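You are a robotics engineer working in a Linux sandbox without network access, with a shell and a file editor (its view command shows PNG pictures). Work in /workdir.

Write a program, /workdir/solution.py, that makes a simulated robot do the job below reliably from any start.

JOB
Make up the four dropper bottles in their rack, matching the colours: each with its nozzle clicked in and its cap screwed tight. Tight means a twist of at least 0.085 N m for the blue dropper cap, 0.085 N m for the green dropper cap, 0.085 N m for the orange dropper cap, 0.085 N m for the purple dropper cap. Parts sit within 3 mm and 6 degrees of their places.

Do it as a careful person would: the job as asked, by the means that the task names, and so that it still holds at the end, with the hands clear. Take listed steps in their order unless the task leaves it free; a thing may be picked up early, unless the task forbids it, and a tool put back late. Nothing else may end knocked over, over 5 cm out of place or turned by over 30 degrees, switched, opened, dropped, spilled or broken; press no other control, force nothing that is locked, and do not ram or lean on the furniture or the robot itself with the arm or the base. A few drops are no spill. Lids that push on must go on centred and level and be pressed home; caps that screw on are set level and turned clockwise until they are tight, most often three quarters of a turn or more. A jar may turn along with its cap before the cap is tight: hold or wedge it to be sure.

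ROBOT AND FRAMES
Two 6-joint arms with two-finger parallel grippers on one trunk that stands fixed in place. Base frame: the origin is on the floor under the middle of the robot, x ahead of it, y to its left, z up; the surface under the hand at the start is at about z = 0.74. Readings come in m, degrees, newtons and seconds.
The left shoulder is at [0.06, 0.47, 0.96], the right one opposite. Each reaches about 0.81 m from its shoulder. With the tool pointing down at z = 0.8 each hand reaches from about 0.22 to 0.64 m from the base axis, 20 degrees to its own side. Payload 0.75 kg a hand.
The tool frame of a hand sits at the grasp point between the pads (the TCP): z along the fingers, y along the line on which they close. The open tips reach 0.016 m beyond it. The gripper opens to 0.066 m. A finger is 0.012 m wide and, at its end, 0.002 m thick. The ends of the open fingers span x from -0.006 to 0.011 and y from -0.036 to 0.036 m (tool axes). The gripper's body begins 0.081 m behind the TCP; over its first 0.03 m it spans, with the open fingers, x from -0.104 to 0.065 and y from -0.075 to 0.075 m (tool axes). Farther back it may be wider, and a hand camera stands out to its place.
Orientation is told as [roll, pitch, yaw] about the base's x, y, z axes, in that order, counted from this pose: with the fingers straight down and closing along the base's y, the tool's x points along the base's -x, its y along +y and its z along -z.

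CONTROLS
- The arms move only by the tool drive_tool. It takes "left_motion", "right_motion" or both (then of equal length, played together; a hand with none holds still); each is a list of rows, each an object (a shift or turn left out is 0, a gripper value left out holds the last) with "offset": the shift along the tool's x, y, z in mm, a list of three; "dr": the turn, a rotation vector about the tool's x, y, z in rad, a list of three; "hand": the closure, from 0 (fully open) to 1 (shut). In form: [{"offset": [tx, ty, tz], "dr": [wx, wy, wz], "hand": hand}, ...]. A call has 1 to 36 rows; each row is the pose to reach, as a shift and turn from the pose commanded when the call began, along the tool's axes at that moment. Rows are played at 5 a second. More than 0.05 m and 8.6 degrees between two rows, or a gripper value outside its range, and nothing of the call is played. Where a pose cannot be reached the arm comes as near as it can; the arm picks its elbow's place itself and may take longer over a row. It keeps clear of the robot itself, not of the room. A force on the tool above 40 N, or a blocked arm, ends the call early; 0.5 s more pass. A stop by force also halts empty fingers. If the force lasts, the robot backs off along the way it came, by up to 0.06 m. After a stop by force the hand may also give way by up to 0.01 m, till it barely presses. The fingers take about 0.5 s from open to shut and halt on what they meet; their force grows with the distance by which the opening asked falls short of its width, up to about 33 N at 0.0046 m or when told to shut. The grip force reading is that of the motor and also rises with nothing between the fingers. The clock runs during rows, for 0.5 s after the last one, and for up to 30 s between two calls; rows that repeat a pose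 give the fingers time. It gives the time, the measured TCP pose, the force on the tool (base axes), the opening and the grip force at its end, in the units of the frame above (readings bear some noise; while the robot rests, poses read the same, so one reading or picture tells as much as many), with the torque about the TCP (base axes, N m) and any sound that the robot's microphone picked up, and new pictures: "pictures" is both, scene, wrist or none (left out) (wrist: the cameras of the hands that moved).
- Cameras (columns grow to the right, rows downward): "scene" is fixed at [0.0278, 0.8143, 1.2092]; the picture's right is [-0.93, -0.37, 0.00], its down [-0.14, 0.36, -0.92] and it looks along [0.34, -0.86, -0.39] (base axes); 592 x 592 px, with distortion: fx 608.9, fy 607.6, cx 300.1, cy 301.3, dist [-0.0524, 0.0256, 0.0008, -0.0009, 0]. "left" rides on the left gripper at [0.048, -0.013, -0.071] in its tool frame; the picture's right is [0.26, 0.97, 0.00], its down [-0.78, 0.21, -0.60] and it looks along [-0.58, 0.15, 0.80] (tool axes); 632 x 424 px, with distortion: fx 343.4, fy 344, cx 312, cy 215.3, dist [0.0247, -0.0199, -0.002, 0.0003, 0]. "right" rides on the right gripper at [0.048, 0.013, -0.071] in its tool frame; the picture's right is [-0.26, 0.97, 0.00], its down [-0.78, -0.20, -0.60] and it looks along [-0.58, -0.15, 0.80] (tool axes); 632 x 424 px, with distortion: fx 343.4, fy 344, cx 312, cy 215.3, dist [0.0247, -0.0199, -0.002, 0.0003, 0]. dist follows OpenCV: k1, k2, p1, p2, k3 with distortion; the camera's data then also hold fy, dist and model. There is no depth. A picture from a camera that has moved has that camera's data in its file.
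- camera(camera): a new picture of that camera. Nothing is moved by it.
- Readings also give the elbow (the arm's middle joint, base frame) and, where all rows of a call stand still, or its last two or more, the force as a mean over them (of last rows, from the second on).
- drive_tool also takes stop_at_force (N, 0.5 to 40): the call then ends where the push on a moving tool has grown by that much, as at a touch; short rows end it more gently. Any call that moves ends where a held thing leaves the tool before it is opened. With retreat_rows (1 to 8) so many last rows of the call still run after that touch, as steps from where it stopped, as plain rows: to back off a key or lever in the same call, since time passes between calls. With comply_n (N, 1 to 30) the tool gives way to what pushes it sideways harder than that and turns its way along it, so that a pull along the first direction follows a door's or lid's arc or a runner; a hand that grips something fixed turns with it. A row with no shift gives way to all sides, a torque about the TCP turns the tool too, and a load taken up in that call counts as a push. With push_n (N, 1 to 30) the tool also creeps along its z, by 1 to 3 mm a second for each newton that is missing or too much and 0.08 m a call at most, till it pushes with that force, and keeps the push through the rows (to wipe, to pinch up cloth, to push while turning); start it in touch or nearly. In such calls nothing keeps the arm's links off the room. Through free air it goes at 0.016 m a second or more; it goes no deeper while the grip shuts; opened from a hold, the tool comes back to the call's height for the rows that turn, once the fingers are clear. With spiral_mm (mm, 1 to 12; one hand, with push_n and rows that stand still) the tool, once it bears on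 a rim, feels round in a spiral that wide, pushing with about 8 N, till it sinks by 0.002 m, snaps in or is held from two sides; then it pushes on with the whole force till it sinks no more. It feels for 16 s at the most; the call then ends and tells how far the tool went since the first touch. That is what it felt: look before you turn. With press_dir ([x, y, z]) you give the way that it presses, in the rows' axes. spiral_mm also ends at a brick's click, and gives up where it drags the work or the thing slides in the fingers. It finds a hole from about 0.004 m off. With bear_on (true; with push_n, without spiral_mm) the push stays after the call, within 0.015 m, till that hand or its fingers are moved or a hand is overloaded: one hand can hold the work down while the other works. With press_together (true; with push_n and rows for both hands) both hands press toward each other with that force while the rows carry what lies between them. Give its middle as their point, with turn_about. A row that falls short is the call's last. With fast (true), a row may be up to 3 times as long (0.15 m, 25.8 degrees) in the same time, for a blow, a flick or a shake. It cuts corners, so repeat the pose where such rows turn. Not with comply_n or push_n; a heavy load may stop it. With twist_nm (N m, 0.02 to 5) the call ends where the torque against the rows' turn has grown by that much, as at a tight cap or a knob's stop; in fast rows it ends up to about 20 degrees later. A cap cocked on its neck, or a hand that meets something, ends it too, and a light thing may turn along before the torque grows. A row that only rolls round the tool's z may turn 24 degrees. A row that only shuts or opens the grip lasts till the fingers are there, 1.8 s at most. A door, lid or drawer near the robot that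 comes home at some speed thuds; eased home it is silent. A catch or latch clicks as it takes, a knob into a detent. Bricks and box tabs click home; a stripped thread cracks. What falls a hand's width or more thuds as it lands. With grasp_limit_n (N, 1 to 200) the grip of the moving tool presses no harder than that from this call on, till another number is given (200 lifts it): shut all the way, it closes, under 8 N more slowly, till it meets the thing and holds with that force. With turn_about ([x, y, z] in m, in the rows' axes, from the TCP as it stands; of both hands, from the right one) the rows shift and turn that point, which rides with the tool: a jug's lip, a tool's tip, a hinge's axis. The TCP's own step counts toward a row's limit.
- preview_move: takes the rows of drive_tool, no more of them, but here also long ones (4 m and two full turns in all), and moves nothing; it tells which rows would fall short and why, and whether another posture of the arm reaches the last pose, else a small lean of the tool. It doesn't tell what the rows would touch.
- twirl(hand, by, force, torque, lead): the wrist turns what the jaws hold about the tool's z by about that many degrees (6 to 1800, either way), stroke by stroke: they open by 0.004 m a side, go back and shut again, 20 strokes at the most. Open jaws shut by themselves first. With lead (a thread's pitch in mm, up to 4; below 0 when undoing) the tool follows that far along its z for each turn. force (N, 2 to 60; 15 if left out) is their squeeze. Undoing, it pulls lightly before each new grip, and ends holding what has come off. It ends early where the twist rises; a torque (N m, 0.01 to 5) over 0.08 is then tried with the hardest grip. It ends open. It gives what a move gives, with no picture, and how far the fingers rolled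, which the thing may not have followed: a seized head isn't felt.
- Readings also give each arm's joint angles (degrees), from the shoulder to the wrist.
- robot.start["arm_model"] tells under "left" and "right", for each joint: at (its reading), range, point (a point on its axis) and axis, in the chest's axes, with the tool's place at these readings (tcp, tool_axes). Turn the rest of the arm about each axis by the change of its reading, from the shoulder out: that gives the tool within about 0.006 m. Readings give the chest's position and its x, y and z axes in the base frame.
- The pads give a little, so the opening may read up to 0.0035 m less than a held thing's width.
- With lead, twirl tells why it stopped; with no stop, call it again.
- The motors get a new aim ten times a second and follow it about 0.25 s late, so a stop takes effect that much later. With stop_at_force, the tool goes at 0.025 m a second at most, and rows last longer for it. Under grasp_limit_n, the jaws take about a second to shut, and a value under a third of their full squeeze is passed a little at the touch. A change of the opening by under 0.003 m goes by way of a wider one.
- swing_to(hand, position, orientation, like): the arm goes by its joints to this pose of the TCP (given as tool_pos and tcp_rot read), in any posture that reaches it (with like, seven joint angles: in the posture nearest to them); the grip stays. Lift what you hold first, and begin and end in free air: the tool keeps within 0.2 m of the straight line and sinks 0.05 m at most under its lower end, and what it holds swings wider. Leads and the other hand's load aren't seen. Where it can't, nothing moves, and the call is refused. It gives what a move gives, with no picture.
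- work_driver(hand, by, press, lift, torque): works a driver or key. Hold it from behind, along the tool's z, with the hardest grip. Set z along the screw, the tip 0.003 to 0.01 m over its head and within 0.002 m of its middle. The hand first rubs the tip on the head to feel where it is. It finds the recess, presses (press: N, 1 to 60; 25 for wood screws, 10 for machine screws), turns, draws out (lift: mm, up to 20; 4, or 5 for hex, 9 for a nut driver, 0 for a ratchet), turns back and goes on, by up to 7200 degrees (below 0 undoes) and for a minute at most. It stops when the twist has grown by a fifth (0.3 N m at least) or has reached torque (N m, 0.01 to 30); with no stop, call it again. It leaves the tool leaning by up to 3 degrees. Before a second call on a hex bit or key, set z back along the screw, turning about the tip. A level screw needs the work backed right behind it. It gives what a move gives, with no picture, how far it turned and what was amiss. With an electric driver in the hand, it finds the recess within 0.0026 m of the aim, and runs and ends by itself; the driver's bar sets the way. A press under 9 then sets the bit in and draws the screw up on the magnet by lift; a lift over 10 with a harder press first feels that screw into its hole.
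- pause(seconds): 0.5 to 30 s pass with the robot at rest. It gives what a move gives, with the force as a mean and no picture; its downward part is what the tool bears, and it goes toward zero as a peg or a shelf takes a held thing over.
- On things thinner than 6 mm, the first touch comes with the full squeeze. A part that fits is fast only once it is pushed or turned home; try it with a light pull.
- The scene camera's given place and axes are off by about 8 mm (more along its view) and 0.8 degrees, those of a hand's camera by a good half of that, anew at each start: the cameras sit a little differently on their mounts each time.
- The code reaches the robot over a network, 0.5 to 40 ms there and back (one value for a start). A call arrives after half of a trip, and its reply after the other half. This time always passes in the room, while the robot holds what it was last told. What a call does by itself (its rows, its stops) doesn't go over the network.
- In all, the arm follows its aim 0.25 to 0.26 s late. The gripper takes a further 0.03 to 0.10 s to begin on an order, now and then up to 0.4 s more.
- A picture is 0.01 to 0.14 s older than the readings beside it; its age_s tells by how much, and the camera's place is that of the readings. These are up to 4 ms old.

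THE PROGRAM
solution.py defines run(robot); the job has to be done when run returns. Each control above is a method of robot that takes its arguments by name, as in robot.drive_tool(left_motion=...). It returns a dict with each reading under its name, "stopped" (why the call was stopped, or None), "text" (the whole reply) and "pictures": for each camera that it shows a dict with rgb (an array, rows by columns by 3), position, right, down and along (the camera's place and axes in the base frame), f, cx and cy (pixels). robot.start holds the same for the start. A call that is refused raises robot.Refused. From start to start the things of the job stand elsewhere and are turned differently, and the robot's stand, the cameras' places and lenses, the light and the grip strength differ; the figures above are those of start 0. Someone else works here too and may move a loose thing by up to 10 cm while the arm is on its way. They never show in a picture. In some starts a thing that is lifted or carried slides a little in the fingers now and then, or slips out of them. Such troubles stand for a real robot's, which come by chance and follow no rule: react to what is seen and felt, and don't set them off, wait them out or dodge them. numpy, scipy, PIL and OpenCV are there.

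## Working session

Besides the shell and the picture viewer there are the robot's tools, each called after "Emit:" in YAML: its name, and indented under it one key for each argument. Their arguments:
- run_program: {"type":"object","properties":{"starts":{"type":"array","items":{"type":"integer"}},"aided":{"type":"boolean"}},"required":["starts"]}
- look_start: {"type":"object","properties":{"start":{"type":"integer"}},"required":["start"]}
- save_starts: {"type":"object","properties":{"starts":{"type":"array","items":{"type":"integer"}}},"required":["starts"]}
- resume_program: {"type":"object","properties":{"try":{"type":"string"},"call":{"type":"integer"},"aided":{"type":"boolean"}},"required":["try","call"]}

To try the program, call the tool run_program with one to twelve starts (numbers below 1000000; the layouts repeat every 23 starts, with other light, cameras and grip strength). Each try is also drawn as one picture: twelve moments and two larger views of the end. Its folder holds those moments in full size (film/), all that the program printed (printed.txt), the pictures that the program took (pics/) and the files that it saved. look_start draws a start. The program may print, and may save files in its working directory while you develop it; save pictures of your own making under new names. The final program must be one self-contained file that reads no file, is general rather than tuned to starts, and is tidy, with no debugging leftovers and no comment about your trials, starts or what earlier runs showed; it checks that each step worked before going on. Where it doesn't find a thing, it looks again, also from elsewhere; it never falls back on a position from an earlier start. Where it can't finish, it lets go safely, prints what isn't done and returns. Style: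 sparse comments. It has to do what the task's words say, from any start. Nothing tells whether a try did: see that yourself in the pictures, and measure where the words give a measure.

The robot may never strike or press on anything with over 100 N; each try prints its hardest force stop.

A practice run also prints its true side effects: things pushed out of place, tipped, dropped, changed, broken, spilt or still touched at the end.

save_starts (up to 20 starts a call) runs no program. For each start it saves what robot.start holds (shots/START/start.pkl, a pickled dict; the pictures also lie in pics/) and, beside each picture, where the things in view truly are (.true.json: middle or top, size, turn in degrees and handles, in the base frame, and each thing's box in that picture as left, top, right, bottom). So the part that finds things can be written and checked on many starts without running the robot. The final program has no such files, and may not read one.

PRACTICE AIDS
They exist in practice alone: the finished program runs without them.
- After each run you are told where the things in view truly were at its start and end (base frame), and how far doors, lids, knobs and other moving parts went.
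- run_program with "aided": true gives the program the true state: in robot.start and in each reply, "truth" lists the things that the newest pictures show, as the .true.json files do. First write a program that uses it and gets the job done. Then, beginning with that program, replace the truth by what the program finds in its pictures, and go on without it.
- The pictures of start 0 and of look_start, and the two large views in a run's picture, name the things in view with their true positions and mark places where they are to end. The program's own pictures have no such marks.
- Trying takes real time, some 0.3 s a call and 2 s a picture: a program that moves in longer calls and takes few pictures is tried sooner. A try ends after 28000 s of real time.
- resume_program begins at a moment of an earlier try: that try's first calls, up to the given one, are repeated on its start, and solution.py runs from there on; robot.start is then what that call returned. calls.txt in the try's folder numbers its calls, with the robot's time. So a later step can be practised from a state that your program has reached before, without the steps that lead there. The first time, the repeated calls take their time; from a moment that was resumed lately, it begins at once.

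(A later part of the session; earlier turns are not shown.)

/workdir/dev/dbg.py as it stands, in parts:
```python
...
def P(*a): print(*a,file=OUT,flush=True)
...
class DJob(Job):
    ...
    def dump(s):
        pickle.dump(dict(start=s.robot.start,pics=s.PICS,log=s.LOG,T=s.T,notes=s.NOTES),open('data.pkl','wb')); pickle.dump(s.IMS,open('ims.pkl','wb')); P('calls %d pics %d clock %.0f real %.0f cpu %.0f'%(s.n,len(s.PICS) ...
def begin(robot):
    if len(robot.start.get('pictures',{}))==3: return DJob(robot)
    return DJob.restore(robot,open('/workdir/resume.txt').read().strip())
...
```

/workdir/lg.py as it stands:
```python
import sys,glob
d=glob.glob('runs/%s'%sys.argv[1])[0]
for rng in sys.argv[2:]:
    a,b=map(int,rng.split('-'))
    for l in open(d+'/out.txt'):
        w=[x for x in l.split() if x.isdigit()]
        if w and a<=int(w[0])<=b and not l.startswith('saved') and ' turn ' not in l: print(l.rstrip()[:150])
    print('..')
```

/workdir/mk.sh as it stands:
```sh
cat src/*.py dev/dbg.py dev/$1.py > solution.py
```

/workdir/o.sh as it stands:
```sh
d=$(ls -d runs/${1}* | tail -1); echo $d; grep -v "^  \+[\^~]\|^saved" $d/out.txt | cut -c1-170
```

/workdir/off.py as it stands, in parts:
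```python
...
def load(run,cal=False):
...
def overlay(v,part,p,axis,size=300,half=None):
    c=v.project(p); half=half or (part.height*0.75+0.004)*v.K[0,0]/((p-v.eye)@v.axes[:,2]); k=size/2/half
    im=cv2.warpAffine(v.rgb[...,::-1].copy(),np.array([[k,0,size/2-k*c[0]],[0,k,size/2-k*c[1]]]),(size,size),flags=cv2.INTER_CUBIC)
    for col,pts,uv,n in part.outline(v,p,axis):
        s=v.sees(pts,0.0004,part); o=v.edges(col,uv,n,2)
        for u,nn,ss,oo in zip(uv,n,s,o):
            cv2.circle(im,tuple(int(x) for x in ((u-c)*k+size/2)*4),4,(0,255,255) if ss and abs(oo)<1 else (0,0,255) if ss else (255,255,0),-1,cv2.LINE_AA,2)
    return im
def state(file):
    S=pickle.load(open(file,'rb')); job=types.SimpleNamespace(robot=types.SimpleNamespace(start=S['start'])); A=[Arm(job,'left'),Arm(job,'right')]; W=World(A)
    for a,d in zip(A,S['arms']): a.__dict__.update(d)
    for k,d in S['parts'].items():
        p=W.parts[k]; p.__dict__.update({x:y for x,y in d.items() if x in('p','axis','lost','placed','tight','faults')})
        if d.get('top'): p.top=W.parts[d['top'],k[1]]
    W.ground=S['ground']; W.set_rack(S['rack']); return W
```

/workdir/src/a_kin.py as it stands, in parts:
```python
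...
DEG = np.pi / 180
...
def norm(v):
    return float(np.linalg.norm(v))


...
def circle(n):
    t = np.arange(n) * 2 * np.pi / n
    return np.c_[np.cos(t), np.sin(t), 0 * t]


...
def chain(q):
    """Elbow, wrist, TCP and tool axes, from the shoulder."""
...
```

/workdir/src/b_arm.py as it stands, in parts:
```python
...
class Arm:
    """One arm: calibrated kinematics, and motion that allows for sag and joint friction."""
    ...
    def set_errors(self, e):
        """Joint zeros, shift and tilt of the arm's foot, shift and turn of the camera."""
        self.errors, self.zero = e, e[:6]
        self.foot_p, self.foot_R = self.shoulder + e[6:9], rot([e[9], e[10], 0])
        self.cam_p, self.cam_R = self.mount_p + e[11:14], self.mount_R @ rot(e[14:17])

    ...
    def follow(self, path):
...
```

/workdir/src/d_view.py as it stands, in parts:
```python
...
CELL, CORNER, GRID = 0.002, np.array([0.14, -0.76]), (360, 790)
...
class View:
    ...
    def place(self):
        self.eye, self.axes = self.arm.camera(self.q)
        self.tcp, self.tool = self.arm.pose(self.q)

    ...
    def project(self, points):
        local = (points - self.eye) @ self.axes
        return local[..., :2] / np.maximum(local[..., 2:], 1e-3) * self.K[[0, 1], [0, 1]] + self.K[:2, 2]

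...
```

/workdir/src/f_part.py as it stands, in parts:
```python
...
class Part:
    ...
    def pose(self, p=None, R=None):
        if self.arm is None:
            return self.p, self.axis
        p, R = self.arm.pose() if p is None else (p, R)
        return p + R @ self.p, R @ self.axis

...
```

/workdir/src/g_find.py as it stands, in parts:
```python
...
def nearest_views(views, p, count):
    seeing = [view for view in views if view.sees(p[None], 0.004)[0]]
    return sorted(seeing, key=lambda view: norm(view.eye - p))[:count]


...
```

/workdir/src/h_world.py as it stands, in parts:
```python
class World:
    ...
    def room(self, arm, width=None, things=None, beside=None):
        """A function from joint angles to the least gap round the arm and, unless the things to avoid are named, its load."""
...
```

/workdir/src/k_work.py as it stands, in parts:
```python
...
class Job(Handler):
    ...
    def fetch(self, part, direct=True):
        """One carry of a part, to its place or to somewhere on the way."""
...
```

```bash
cd /workdir; cat > cl.py <<'EOF'
from off import *
import sys
np.set_printoptions(precision=1,suppress=True,linewidth=200)
D=pickle.load(open(glob.glob('runs/%s/data.pkl'%sys.argv[1])[0],'rb')); n0=int(sys.argv[2]) if '-' not in sys.argv[2] else 0
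for rng in [a for a in sys.argv[2:] if '-' in a]:
    a,b=map(int,rng.split('-'))
    for n in range(a,b+1):
        what,kw,r,pre,q=D['log'][n-1-n0]
        if what in('pause','camera'): continue
        name=kw.get('hand') or ('left' if 'left_motion' in kw else 'right'); i=name=='right'
        tq=pre[i][3]
        print(n,what[:5],name[0],np.array(r[name+'_tool_pos'])*1e3,'q',q[i]/DEG,'tgt-q',(tq-q[i])/DEG,'F',np.array(r[name+'_contact_force']).round(),'w %.1f'%(r[name+'_grip_width']*1e3))
    print()
EOF
python cl.py 031_start0 437-449; python cl.py 031_start17 272-280 754-763
```

```text
437 drive r [503.4 -67.6 780.3] q [43.7 64.4 36.5 -4.4 76.9 81.6] tgt-q [-0.1 -0.1 -0.3  0.1 -0.1 -0.1] F [-2. -1.  4.] w 27.9
438 drive r [503.4 -67.5 774.8] q [43.6 64.4 37.5 -4.4 75.6 81.6] tgt-q [-0.1 -0.1 -1.2  0.1  1.3 -0.1] F [5. 5. 1.] w 27.9
439 drive r [504.7 -66.8 776.6] q [43.6 64.8 36.5 -4.4 76.2 81.6] tgt-q [-0.  -0.4 -0.3  0.1  0.7 -0.1] F [-16. -15.   3.] w 27.9
440 drive r [508.7 -63.5 775.4] q [43.5 65.2 36.  -4.3 75.  81.5] tgt-q [-0.1  0.3  0.2 -0.   0.7  0. ] F [3. 3. 2.] w 27.9
441 drive r [509.  -63.2 775.2] q [43.5 65.2 35.9 -4.2 74.9 81.6] tgt-q [-0.1  0.5  0.3 -0.1  0.6 -0.1] F [1. 2. 3.] w 27.9
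442 drive r [504.  -71.  762.2] q [43.3 66.3 36.1 -4.  76.1 81.2] tgt-q [ 0.2 -0.6  0.1 -0.3 -0.6  0.3] F [-16. -15.   2.] w 27.9
443 drive r [506.6 -69.6 767.6] q [43.2 65.7 36.4 -4.2 75.5 81.2] tgt-q [ 0.2  0.1 -0.2 -0.1 -0.   0.3] F [ 7.  7. -6.] w 27.9
444 drive r [505.4 -66.1 769.7] q [43.4 65.6 36.1 -3.8 75.6 81.3] tgt-q [ 0.   0.1  0.1 -0.5 -0.   0.2] F [11. 11. -4.] w 27.9
445 drive r [503.2 -68.8 767.5] q [43.4 65.2 37.4 -3.9 75.3 81.3] tgt-q [ 0.   0.5 -1.2 -0.4  0.2  0.2] F [14. 14. -6.] w 27.9
446 drive r [508.3 -65.7 771.5] q [43.4 65.1 36.8 -4.4 74.5 81.4] tgt-q [-0.   0.6 -0.6  0.1  1.1  0.1] F [ 1.  1. -2.] w 27.9
447 drive r [505.8 -67.2 771.2] q [43.4 65.1 36.9 -4.  75.2 81.3] tgt-q [ 0.1  0.6 -0.7 -0.3  0.3  0.2] F [ 5.  5. -4.] w 27.9
448 drive r [508.1 -65.  777.8] q [43.4 64.6 36.5 -4.2 75.1 81.4] tgt-q [-0.1  0.4  0.4  0.2  0.  -0. ] F [17. 17.  0.] w 6.0
449 drive r [508.7 -63.8 782.1] q [43.5 64.5 36.  -4.2 75.6 81.4] tgt-q [-0.1  0.1  0.6  0.1 -0.5 -0. ] F [ 5.  6. -1.] w 0.0

272 drive l [503.   92.  825.7] q [-41.3  56.8  42.5   2.4  79.9  15.3] tgt-q [-0.2  0.2 -0.5 -0.2  0.4 -0.1] F [ 23. -20.  -3.] w 28.7
273 drive l [502.   91.9 809.1] q [-41.4  57.7  44.    2.7  77.5  15.1] tgt-q [ 0.   0.3 -0.9 -0.4  0.6  0.1] F [ 4. -3.  4.] w 28.7
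274 drive l [500.1  91.1 806.7] q [-41.5  58.2  43.6   2.4  78.   15.1] tgt-q [ 0.1 -0.2 -0.5 -0.1  0.1  0.1] F [-13.  13.   1.] w 28.7
275 drive l [503.3  88.9 815.1] q [-41.4  57.9  42.6   2.2  78.4  15.2] tgt-q [-0.   0.1  0.6  0.  -0.3 -0.1] F [ 14. -12.  -4.] w 28.7
276 drive l [500.8  91.1 806.5] q [-41.4  58.1  43.9   2.2  77.6  15.2] tgt-q [-0.  -0.  -0.7  0.   0.6 -0. ] F [-12.  10.   1.] w 28.7
277 drive l [500.6  91.4 806.6] q [-41.4  58.2  43.6   2.2  78.   15.3] tgt-q [-0.  -0.2 -0.4  0.1  0.2 -0.1] F [-5.  4.  0.] w 28.7
278 drive l [504.7  89.1 814.3] q [-41.3  58.2  42.2   2.1  78.5  15.5] tgt-q [-0.2 -0.1  1.   0.1 -0.3 -0.3] F [-1.  1. -6.] w 28.7
279 drive l [504.   89.1 820.2] q [-41.3  57.9  41.5   1.9  79.7  15.5] tgt-q [-0.2  0.1  1.6  0.3 -1.5 -0.3] F [ 16. -15.  -2.] w 28.7
280 drive l [502.5  90.1 817.2] q [-41.3  57.9  42.1   1.8  79.4  15.5] tgt-q [-0.2  0.1  1.   0.4 -1.2 -0.3] F [ 22. -19.  -3.] w 28.7

754 drive r [490.6  35.3 827.3] q [ 53.1  65.1  29.  -13.   66.7  47.7] tgt-q [-0.1  0.3 -0.7  0.2  0.6 -0.4] F [-10. -15.   6.] w 20.9
755 drive r [491.5  35.6 831.5] q [ 53.1  65.2  27.9 -13.   67.5  47.6] tgt-q [ 0.  -0.1  1.  -0.  -0.8  0. ] F [ 7.  8. -0.] w 20.9
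756 drive r [489.5  33.6 818. ] q [ 53.1  65.8  29.2 -12.9  66.5  47.8] tgt-q [ 0.  -0.7 -0.2 -0.1  0.2 -0.1] F [16. 22. -4.] w 32.1
757 drive r [498.1  31.3 834.4] q [ 42.8  65.   29.4  22.3  66.7 -46. ] tgt-q [ 0.   0.1 -0.7 -0.4  0.4  0.4] F [4. 4. 2.] w 32.1
758 drive r [498.1  31.2 834.2] q [ 42.8  65.   29.5  22.3  66.6 -46. ] tgt-q [ 0.1  0.2 -0.8 -0.4  0.5  0.4] F [6. 6. 1.] w 32.1
759 drive r [498.7  32.  838.8] q [ 42.8  65.1  28.5  22.3  67.3 -46. ] tgt-q [ 0.1  0.1  0.1 -0.3 -0.2  0.4] F [-16. -15.   1.] w 32.1
760 drive r [495.3  26.2 822.9] q [ 42.8  65.5  30.   21.6  67.3 -45.6] tgt-q [ 0.  -0.4 -1.4  0.4 -0.2  0. ] F [8. 8. 2.] w 32.1
761 drive r [500.4  32.1 825.9] q [ 42.9  65.3  30.4  22.2  64.6 -45.6] tgt-q [ 0.  -0.2 -1.8 -0.3  2.5  0. ] F [-8. -7.  1.] w 32.1
762 drive r [500.9  32.8 826.2] q [ 42.9  65.4  30.3  22.3  64.5 -45.6] tgt-q [ 0.  -0.3 -1.6 -0.4  2.6  0. ] F [7. 6. 1.] w 32.1
763 drive r [499.2  31.7 824.8] q [ 42.9  65.6  30.   22.1  65.2 -45.5] tgt-q [-0.  -0.4 -1.4 -0.1  1.9 -0.1] F [9. 7. 1.] w 32.1
```

```bash
cd /workdir; cat > t40.py <<'EOF'
from off import *
rows=[];rest=[]
for run in sorted(glob.glob('runs/031*')):
    D=pickle.load(open(run+'/data.pkl','rb')); prev=None
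    for what,kw,r,pre,q in D['log']:
        if what=='drive_tool':
            i='right_motion' in kw; m=kw['right_motion' if i else 'left_motion']; aim,q0,way,tgt,trim,push=pre[i]
            if 'grasp_limit_n' in kw: rest.append((q[i][2]/DEG,norm(chain(q[i])[2]-chain(q0)[2])*1e3,abs(q[i][4])/DEG))
            elif not push.any() and len(m)>2 and norm(m[-1]['offset'])>10: rows.append((q[i][2]/DEG,norm(chain(q[i])[2]-chain(tgt)[2])*1e3,(tgt-q[i])[2]/DEG))
rows=np.array(rows); rest=np.array(rest)
for lo,hi in((25,35),(35,42),(42,48),(48,54),(54,60),(60,68),(68,80),(80,100),(100,130),(130,170)):
    a=rows[(rows[:,0]>lo)&(rows[:,0]<=hi)]; b=rest[(rest[:,0]>lo)&(rest[:,0]<=hi)]
    print(lo,hi,'move n%d miss med %.1f p90 %.1f elbow %.2f±%.2f'%(len(a),*np.percentile(a[:,1],[50,90]),a[:,2].mean(),a[:,2].std()) if len(a) else '', '| grip n%d drift med %.1f p90 %.1f'%(len(b),*np.percentile(b[:,1],[50,90])) if len(b) else '')
EOF
python t40.py
```

```text
25 35 move n16 miss med 1.6 p90 3.1 elbow -0.20±0.65 | grip n33 drift med 1.0 p90 2.2
35 42 move n25 miss med 1.5 p90 3.9 elbow -0.10±0.53 | grip n6 drift med 0.5 p90 3.9
42 48 move n32 miss med 1.7 p90 2.9 elbow -0.21±0.43 | grip n17 drift med 0.6 p90 1.2
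48 54 move n25 miss med 1.4 p90 3.4 elbow -0.08±0.42 | grip n10 drift med 1.2 p90 3.1
54 60 move n18 miss med 1.3 p90 2.5 elbow -0.01±0.33 | grip n10 drift med 0.8 p90 1.9
60 68 move n24 miss med 1.4 p90 2.6 elbow -0.09±0.25 | grip n11 drift med 0.7 p90 1.3
68 80 move n33 miss med 1.3 p90 1.8 elbow -0.02±0.27 | grip n20 drift med 0.3 p90 0.8
80 100 move n29 miss med 1.7 p90 2.7 elbow -0.06±0.25 | grip n14 drift med 0.8 p90 1.8
100 130 move n36 miss med 1.2 p90 2.3 elbow 0.04±0.20 | grip n49 drift med 0.4 p90 1.6
130 170 move n11 miss med 1.2 p90 1.8 elbow 0.02±0.19 | grip n4 drift med 1.0 p90 1.5
```

```bash
cd /workdir; cat > dev/r1.py <<'EOF'
def run(robot):
    J=begin(robot); old=Arm.swing
    def swing(a,q):
        q0=a.q.copy()
        try: old(a,q)
        except Fault as e:
            P('REFUSED',a.name,q0/DEG,'->',q/DEG,a.pose(q0)[0]*1e3,a.pose(q)[0]*1e3,'min z',min(a.pose(x)[0][2] for x in np.linspace(q0,q,20))*1e3,'gap',J.world.room(a)(q)*1e3)
            for f in(.5,.75,.9,1):
                try: old(a,q0+(q-q0)*f); P('ok',f,a.q/DEG)
                except Fault: P('no',f)
            if abs(a.q-q).max()>3*DEG: a.synced=False; a.follow(np.linspace(a.q,q,8)[1:]); P('followed',a.q/DEG)
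            raise SystemError
    Arm.swing=swing
    try: J.fetch(J.world.parts[PART])
    except Exception: P(traceback.format_exc()[-120:])
    finally: J.dump()
PART='cap','blue'
EOF
sh mk.sh r1; echo /workdir/runs/031_start0/n532.pkl > resume.txt; grep -n "^55[0-3]\|^38[6-9]" runs/031_start0/calls.txt | cut -c1-300
```

```text
386:386 402.7 s pause
387:387 402.7 s camera
388:388 403.8 s swing_to
389:389 404.7 s drive_tool
550:550 593.0 s drive_tool
551:551 594.8 s swing_to
552:552 595.7 s swing_to
553:553 596.6 s drive_tool
```

Emit:
resume_program:
  try: "031_start0"
  call: 532
  aided: true

```text
start 0: the program ran to its end; ended at 600 s after 26 calls; force stops 0; side effects: drop cap blue is still touched; picture: runs/032_start0/film.png
truly, at the start (base frame, m): dropper rack middle [0.437, 0.019, 0.751], turned -90.0 degrees; blue dropper bottle middle [0.449, 0.397, 0.778], turned -154.0 degrees; green dropper bottle middle [0.281, 0.125, 0.774], turned 116.0 degrees; orange dropper bottle middle [0.408, 0.351, 0.778], turned -125.0 degrees; purple dropper bottle middle [0.513, 0.022, 0.774], turned -50.0 degrees; blue dropper nozzle middle [0.501, 0.07, 0.752], turned -162.0 degrees; blue dropper cap middle [0.352, -0.438, 0.758], turned -111.0 degrees; green dropper nozzle middle [0.313, -0.037, 0.752], turned -161.0 degrees; green dropper cap middle [0.551, -0.207, 0.758], turned -13.0 degrees; orange dropper nozzle middle [0.299, -0.139, 0.752], turned 22.0 degrees; orange dropper cap middle [0.316, 0.023, 0.758], turned -99.0 degrees; purple dropper nozzle middle [0.508, -0.071, 0.752], turned 35.0 degrees; purple dropper cap middle [0.551, -0.073, 0.758], turned -86.0 degrees; job tray middle [0.409, -0.291, 0.748], turned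 -88.0 degrees; leaflet middle [0.687, 0.007, 0.873], turned -88.0 degrees; job tray middle [0.422, 0.329, 0.746], turned -111.0 degrees
truly, at the end (base frame, m): dropper rack middle [0.437, 0.019, 0.751], turned -90.0 degrees; blue dropper bottle middle [0.44, 0.105, 0.78], turned 173.0 degrees; green dropper bottle middle [0.44, 0.048, 0.78], turned 125.0 degrees; orange dropper bottle middle [0.439, -0.011, 0.78], turned -172.0 degrees; purple dropper bottle middle [0.439, -0.069, 0.78], turned -61.0 degrees; blue dropper nozzle middle [0.44, 0.105, 0.819], turned -134.0 degrees; blue dropper cap middle [0.466, 0.01, 0.912], turned -44.0 degrees; green dropper nozzle middle [0.359, 0.066, 0.752], turned -156.0 degrees; green dropper cap middle [0.551, -0.207, 0.758], turned -13.0 degrees; orange dropper nozzle middle [0.439, -0.011, 0.819], turned 17.0 degrees; orange dropper cap middle [0.316, 0.023, 0.758], turned -99.0 degrees; purple dropper nozzle middle [0.297, -0.532, 0.747], turned 125.0 degrees; purple dropper cap middle [0.551, -0.073, 0.758], turned -86.0 degrees; leaflet middle [0.687, 0.007, 0.873], turned -88.0 degrees; job tray middle [0.409, -0.291, 0.748], turned -88.0 degrees; job tray middle [0.422, 0.329, 0.746], turned -111.0 degrees
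```

```bash
cd /workdir; sh o.sh
```

```text
runs/032_start0
541 hover blue cap [ 347.4 -442.   758.2] 0.90 err [-4.6 -4.   0.2] t0 y-111 
551 gripped blue cap  0.0  r loc [-1.8  0.   4.3] lean 35/0 w 21.0 F -0
   !! 553 swing_to Fault('a move was refused: it found no way there; nothing moved')
REFUSED right [ 34.9  18.9 118.   61.4  -2.9 -27.2] -> [46.7 31.9 83.6 28.  19.7 -7.9] [ 469.7 -192.9  860.6] [462.3   1.8 912.9] min z 860.6052546692886 gap 59.415858502
ok 0.5 [ 40.9  25.4 101.   46.    8.2 -18.5]
ok 0.75 [ 43.9  28.7  92.2  36.4  14.2 -12.7]
ok 0.9 [45.6 30.6 87.2 30.9 17.5 -9.4]
ok 1 [46.8 32.  83.6 27.4 19.8 -7. ]
in travel
    arm.swing(q)
  File "solution.py", line 1818, in swing
    raise SystemError
SystemError

calls 557 pics 1 clock 600 real 27 cpu 1
```

```bash
cd /workdir; cat > t41.py <<'EOF'
from off import *
ims=[]
for run,f,c in(('031_start8','n113','green'),('031_start21','n116','blue')):
    W=state('runs/%s/%s.pkl'%(run,f)); P=W.parts['nozzle',c]; print(P.p*1e3,P.axis)
    D,A,V=load('runs/'+run,True); V=[v for v in V if v.n<=int(f[1:])]
    for v in V: v.arm.set_errors(W.arms[v.arm.name=='right'].errors)
    for v in V: v.place()
    for v in nearest_views(V,P.p,3):
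        im=overlay(v,P,P.p,P.axis,400,0.045*v.K[0,0]/norm(P.p-v.eye)); c0=v.project(P.p); k=200/(0.045*v.K[0,0]/norm(P.p-v.eye)); im=((im/255.)**.55*255).astype(np.uint8)
        H=W.heights; e=np.argwhere((cv2.dilate(np.float32(H),np.ones((3,3)))-H<1e-4)&(H-cv2.erode(np.float32(H),np.ones((3,3)))>1e-3))
        for u in v.project(np.c_[CORNER+e*CELL,H[e[:,0],e[:,1]]]):
            u=(u-c0)*k+200
            if abs(u).max()<1000: cv2.circle(im,(int(u[0]),int(u[1])),1,(0,0,255),-1)
        ims.append(im)
cv2.imwrite('v/m.png',np.vstack([np.hstack(ims[:3]),np.hstack(ims[3:])]))
EOF
python t41.py
```

```text
[ 415.74 -305.8   754.08] [ 0.93 -0.22 -0.29]
[ 556.01 -388.68  753.39] [-1.    0.04 -0.07]
```

View /workdir/v/m.png

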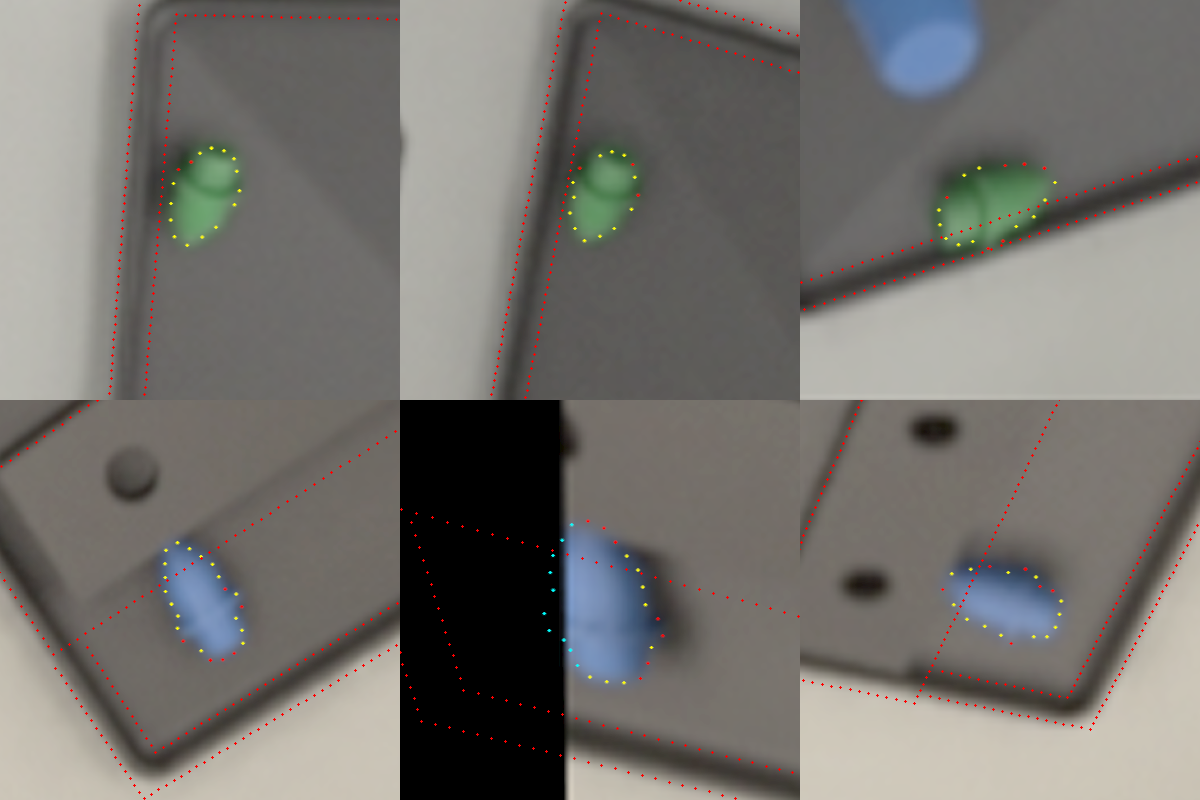

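```bash
cd /workdir; python cl.py 031_start17 461-482 | cut -c1-130; python lg.py 031_start17 506-603 | grep -v "stock [bgo]"; python - <<'EOF'
import pickle
D=pickle.load(open('runs/031_start17/data.pkl','rb'))
for n,name,pic,q,w,T,e in D['pics']:
    if 440<n<620: print(n,T['purple bottle']['centre'],T['purple bottle']['tilt'],T['purple nozzle']['centre'],T['purple nozzle']['tilt'],end=' ; ') if n in(451,456,465,469,603) or 480<n<500 else 0
EOF
```

```text
461 drive r [ 462.5 -379.8  817.1] q [ 11.3  19.  116.3   5.3  31.1  -0.4] tgt-q [ 0.  -0.3  0.6  0.8 -0.3 -0.9] F [ 0. -0. -8.] w
462 swing r [ 545.2 -196.   842.5] q [28.  38.8 74.8  5.1 52.7  0. ] tgt-q [-0.1 -0.   0.1 -0.1 -0.1  0. ] F [-12.  -6.   1.] w 9.
463 swing r [499.8 -12.2 860.5] q [44.7 58.  34.8  4.9 73.   0.2] tgt-q [-0.2  0.6 -1.3 -0.2  1.   0.3] F [-15. -16.  -1.] w 9.9
466 drive r [499.8 -12.5 857.3] q [44.6 58.3 34.8  4.9 72.9  0.3] tgt-q [ 0.  -0.3 -0.1 -0.   0.1  0. ] F [15. 15. -1.] w 9.9
467 drive r [503.7  -8.7 912.7] q [44.7 52.8 35.9  4.8 72.3  0.4] tgt-q [-0.   0.5 -1.   0.1  0.5 -0.2] F [20. 19.  0.] w 9.9
470 swing r [569.1  -2.5 804.7] q [41.9 56.9 56.6  5.6 25.2 -0.3] tgt-q [-0.  -0.1  0.  -0.4 -0.3  0.3] F [1. 0. 4.] w 9.8
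471 drive r [568.2  -3.1 799.2] q [41.9 57.4 56.5  5.4 25.1 -0.1] tgt-q [-0.1 -0.2  0.  -0.2 -0.5  0.1] F [-4. -4.  4.] w 9.8
472 drive r [568.2  -3.5 795.7] q [41.9 57.7 56.6  5.5 24.7 -0.2] tgt-q [-0.  -0.3 -0.1 -0.3 -0.4  0.2] F [-5. -3.  5.] w 9.8
473 drive r [570.6  -2.2 797.7] q [41.9 57.8 56.5  5.2 23.8  0.1] tgt-q [-0.  -0.   0.  -0.   0.2 -0.1] F [-13. -10.   5.] w 9.8
474 drive r [570.8  -1.8 795.6] q [41.9 58.1 56.3  5.4 23.8 -0.1] tgt-q [-0.  -0.1  0.2 -0.2  0.   0.1] F [-12. -10.   4.] w 9.8
475 drive r [571.1  -1.9 792.5] q [41.8 58.5 56.1  5.5 23.5 -0.3] tgt-q [ 0.  -0.1  0.3 -0.3 -0.   0.2] F [-12. -10.   5.] w 9.8
476 drive r [571.2  -1.8 789.6] q [41.8 58.8 56.   5.6 23.3 -0.3] tgt-q [ 0.  -0.2  0.3 -0.4 -0.   0.3] F [-12. -10.   4.] w 9.8
477 drive r [571.5  -1.6 787.3] q [41.8 59.2 55.8  5.6 23.2 -0.4] tgt-q [ 0.  -0.2  0.5 -0.4 -0.2  0.3] F [-11.  -9.   4.] w 9.8
478 drive r [571.4  -2.1 784. ] q [41.8 59.5 55.9  5.8 22.8 -0.5] tgt-q [ 0.1 -0.1  0.3 -0.5 -0.   0.5] F [-12.  -9.   5.] w 9.8
479 drive r [571.5  -1.9 781.8] q [41.8 59.8 55.8  5.8 22.6 -0.6] tgt-q [ 0.  -0.1  0.4 -0.5 -0.1  0.5] F [-11.  -9.   4.] w 9.8
480 drive r [572.4  -1.7 781. ] q [41.8 59.9 55.8  6.  22.  -0.8] tgt-q [ 0.1  0.1  0.2 -0.8  0.3  0.7] F [-4. -3.  4.] w 9.8
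481 drive r [572.1  -1.9 776.7] q [41.8 60.4 55.6  5.8 21.9 -0.5] tgt-q [ 0.1 -0.1  0.3 -0.5  0.1  0.5] F [-13. -11.   5.] w 9.8
482 drive r [571.9  -1.9 774.2] q [41.8 60.6 55.6  6.1 21.7 -0.9] tgt-q [ 0.1 -0.   0.2 -0.9  0.1  0.8] F [-9. -8.  4.] w 9.8

506 stock purple bottle [501.2 150.4 778.5] 0.33 err [ 12.2 176.4  -6.5] t15 y7
-- 506 purple nozzle clock 0 real 754
569 FAULT no way to handle the purple bottle @ plan < fetch < attempt
-- 586 purple bottle clock 0 real 880
586 FAULT no way to handle the purple bottle @ plan < fetch < attempt
-- 603 purple bottle clock 0 real 916
..
451 [0.495, -0.021, 0.78] 0 [0.459, -0.375, 0.752] 0 ; 456 [0.495, -0.021, 0.78] 0 [0.459, -0.375, 0.752] 0 ; 465 [0.495, -0.021, 0.78] 0 [0.504, -0.009, 0.844] 18 ; 469 [0.495, -0.021, 0.78] 0 [0.509, -0.004, 0.896] 23 ; 495 [0.489, -0.026, 0.785] 15 [0.569, 0.009, 0.747] 101 ; 499 [0.489, -0.026, 0.785] 15 [0.569, 0.009, 0.747] 101 ; 603 [0.489, -0.026, 0.785] 15 [0.569, 0.009, 0.747] 101 ; 
```

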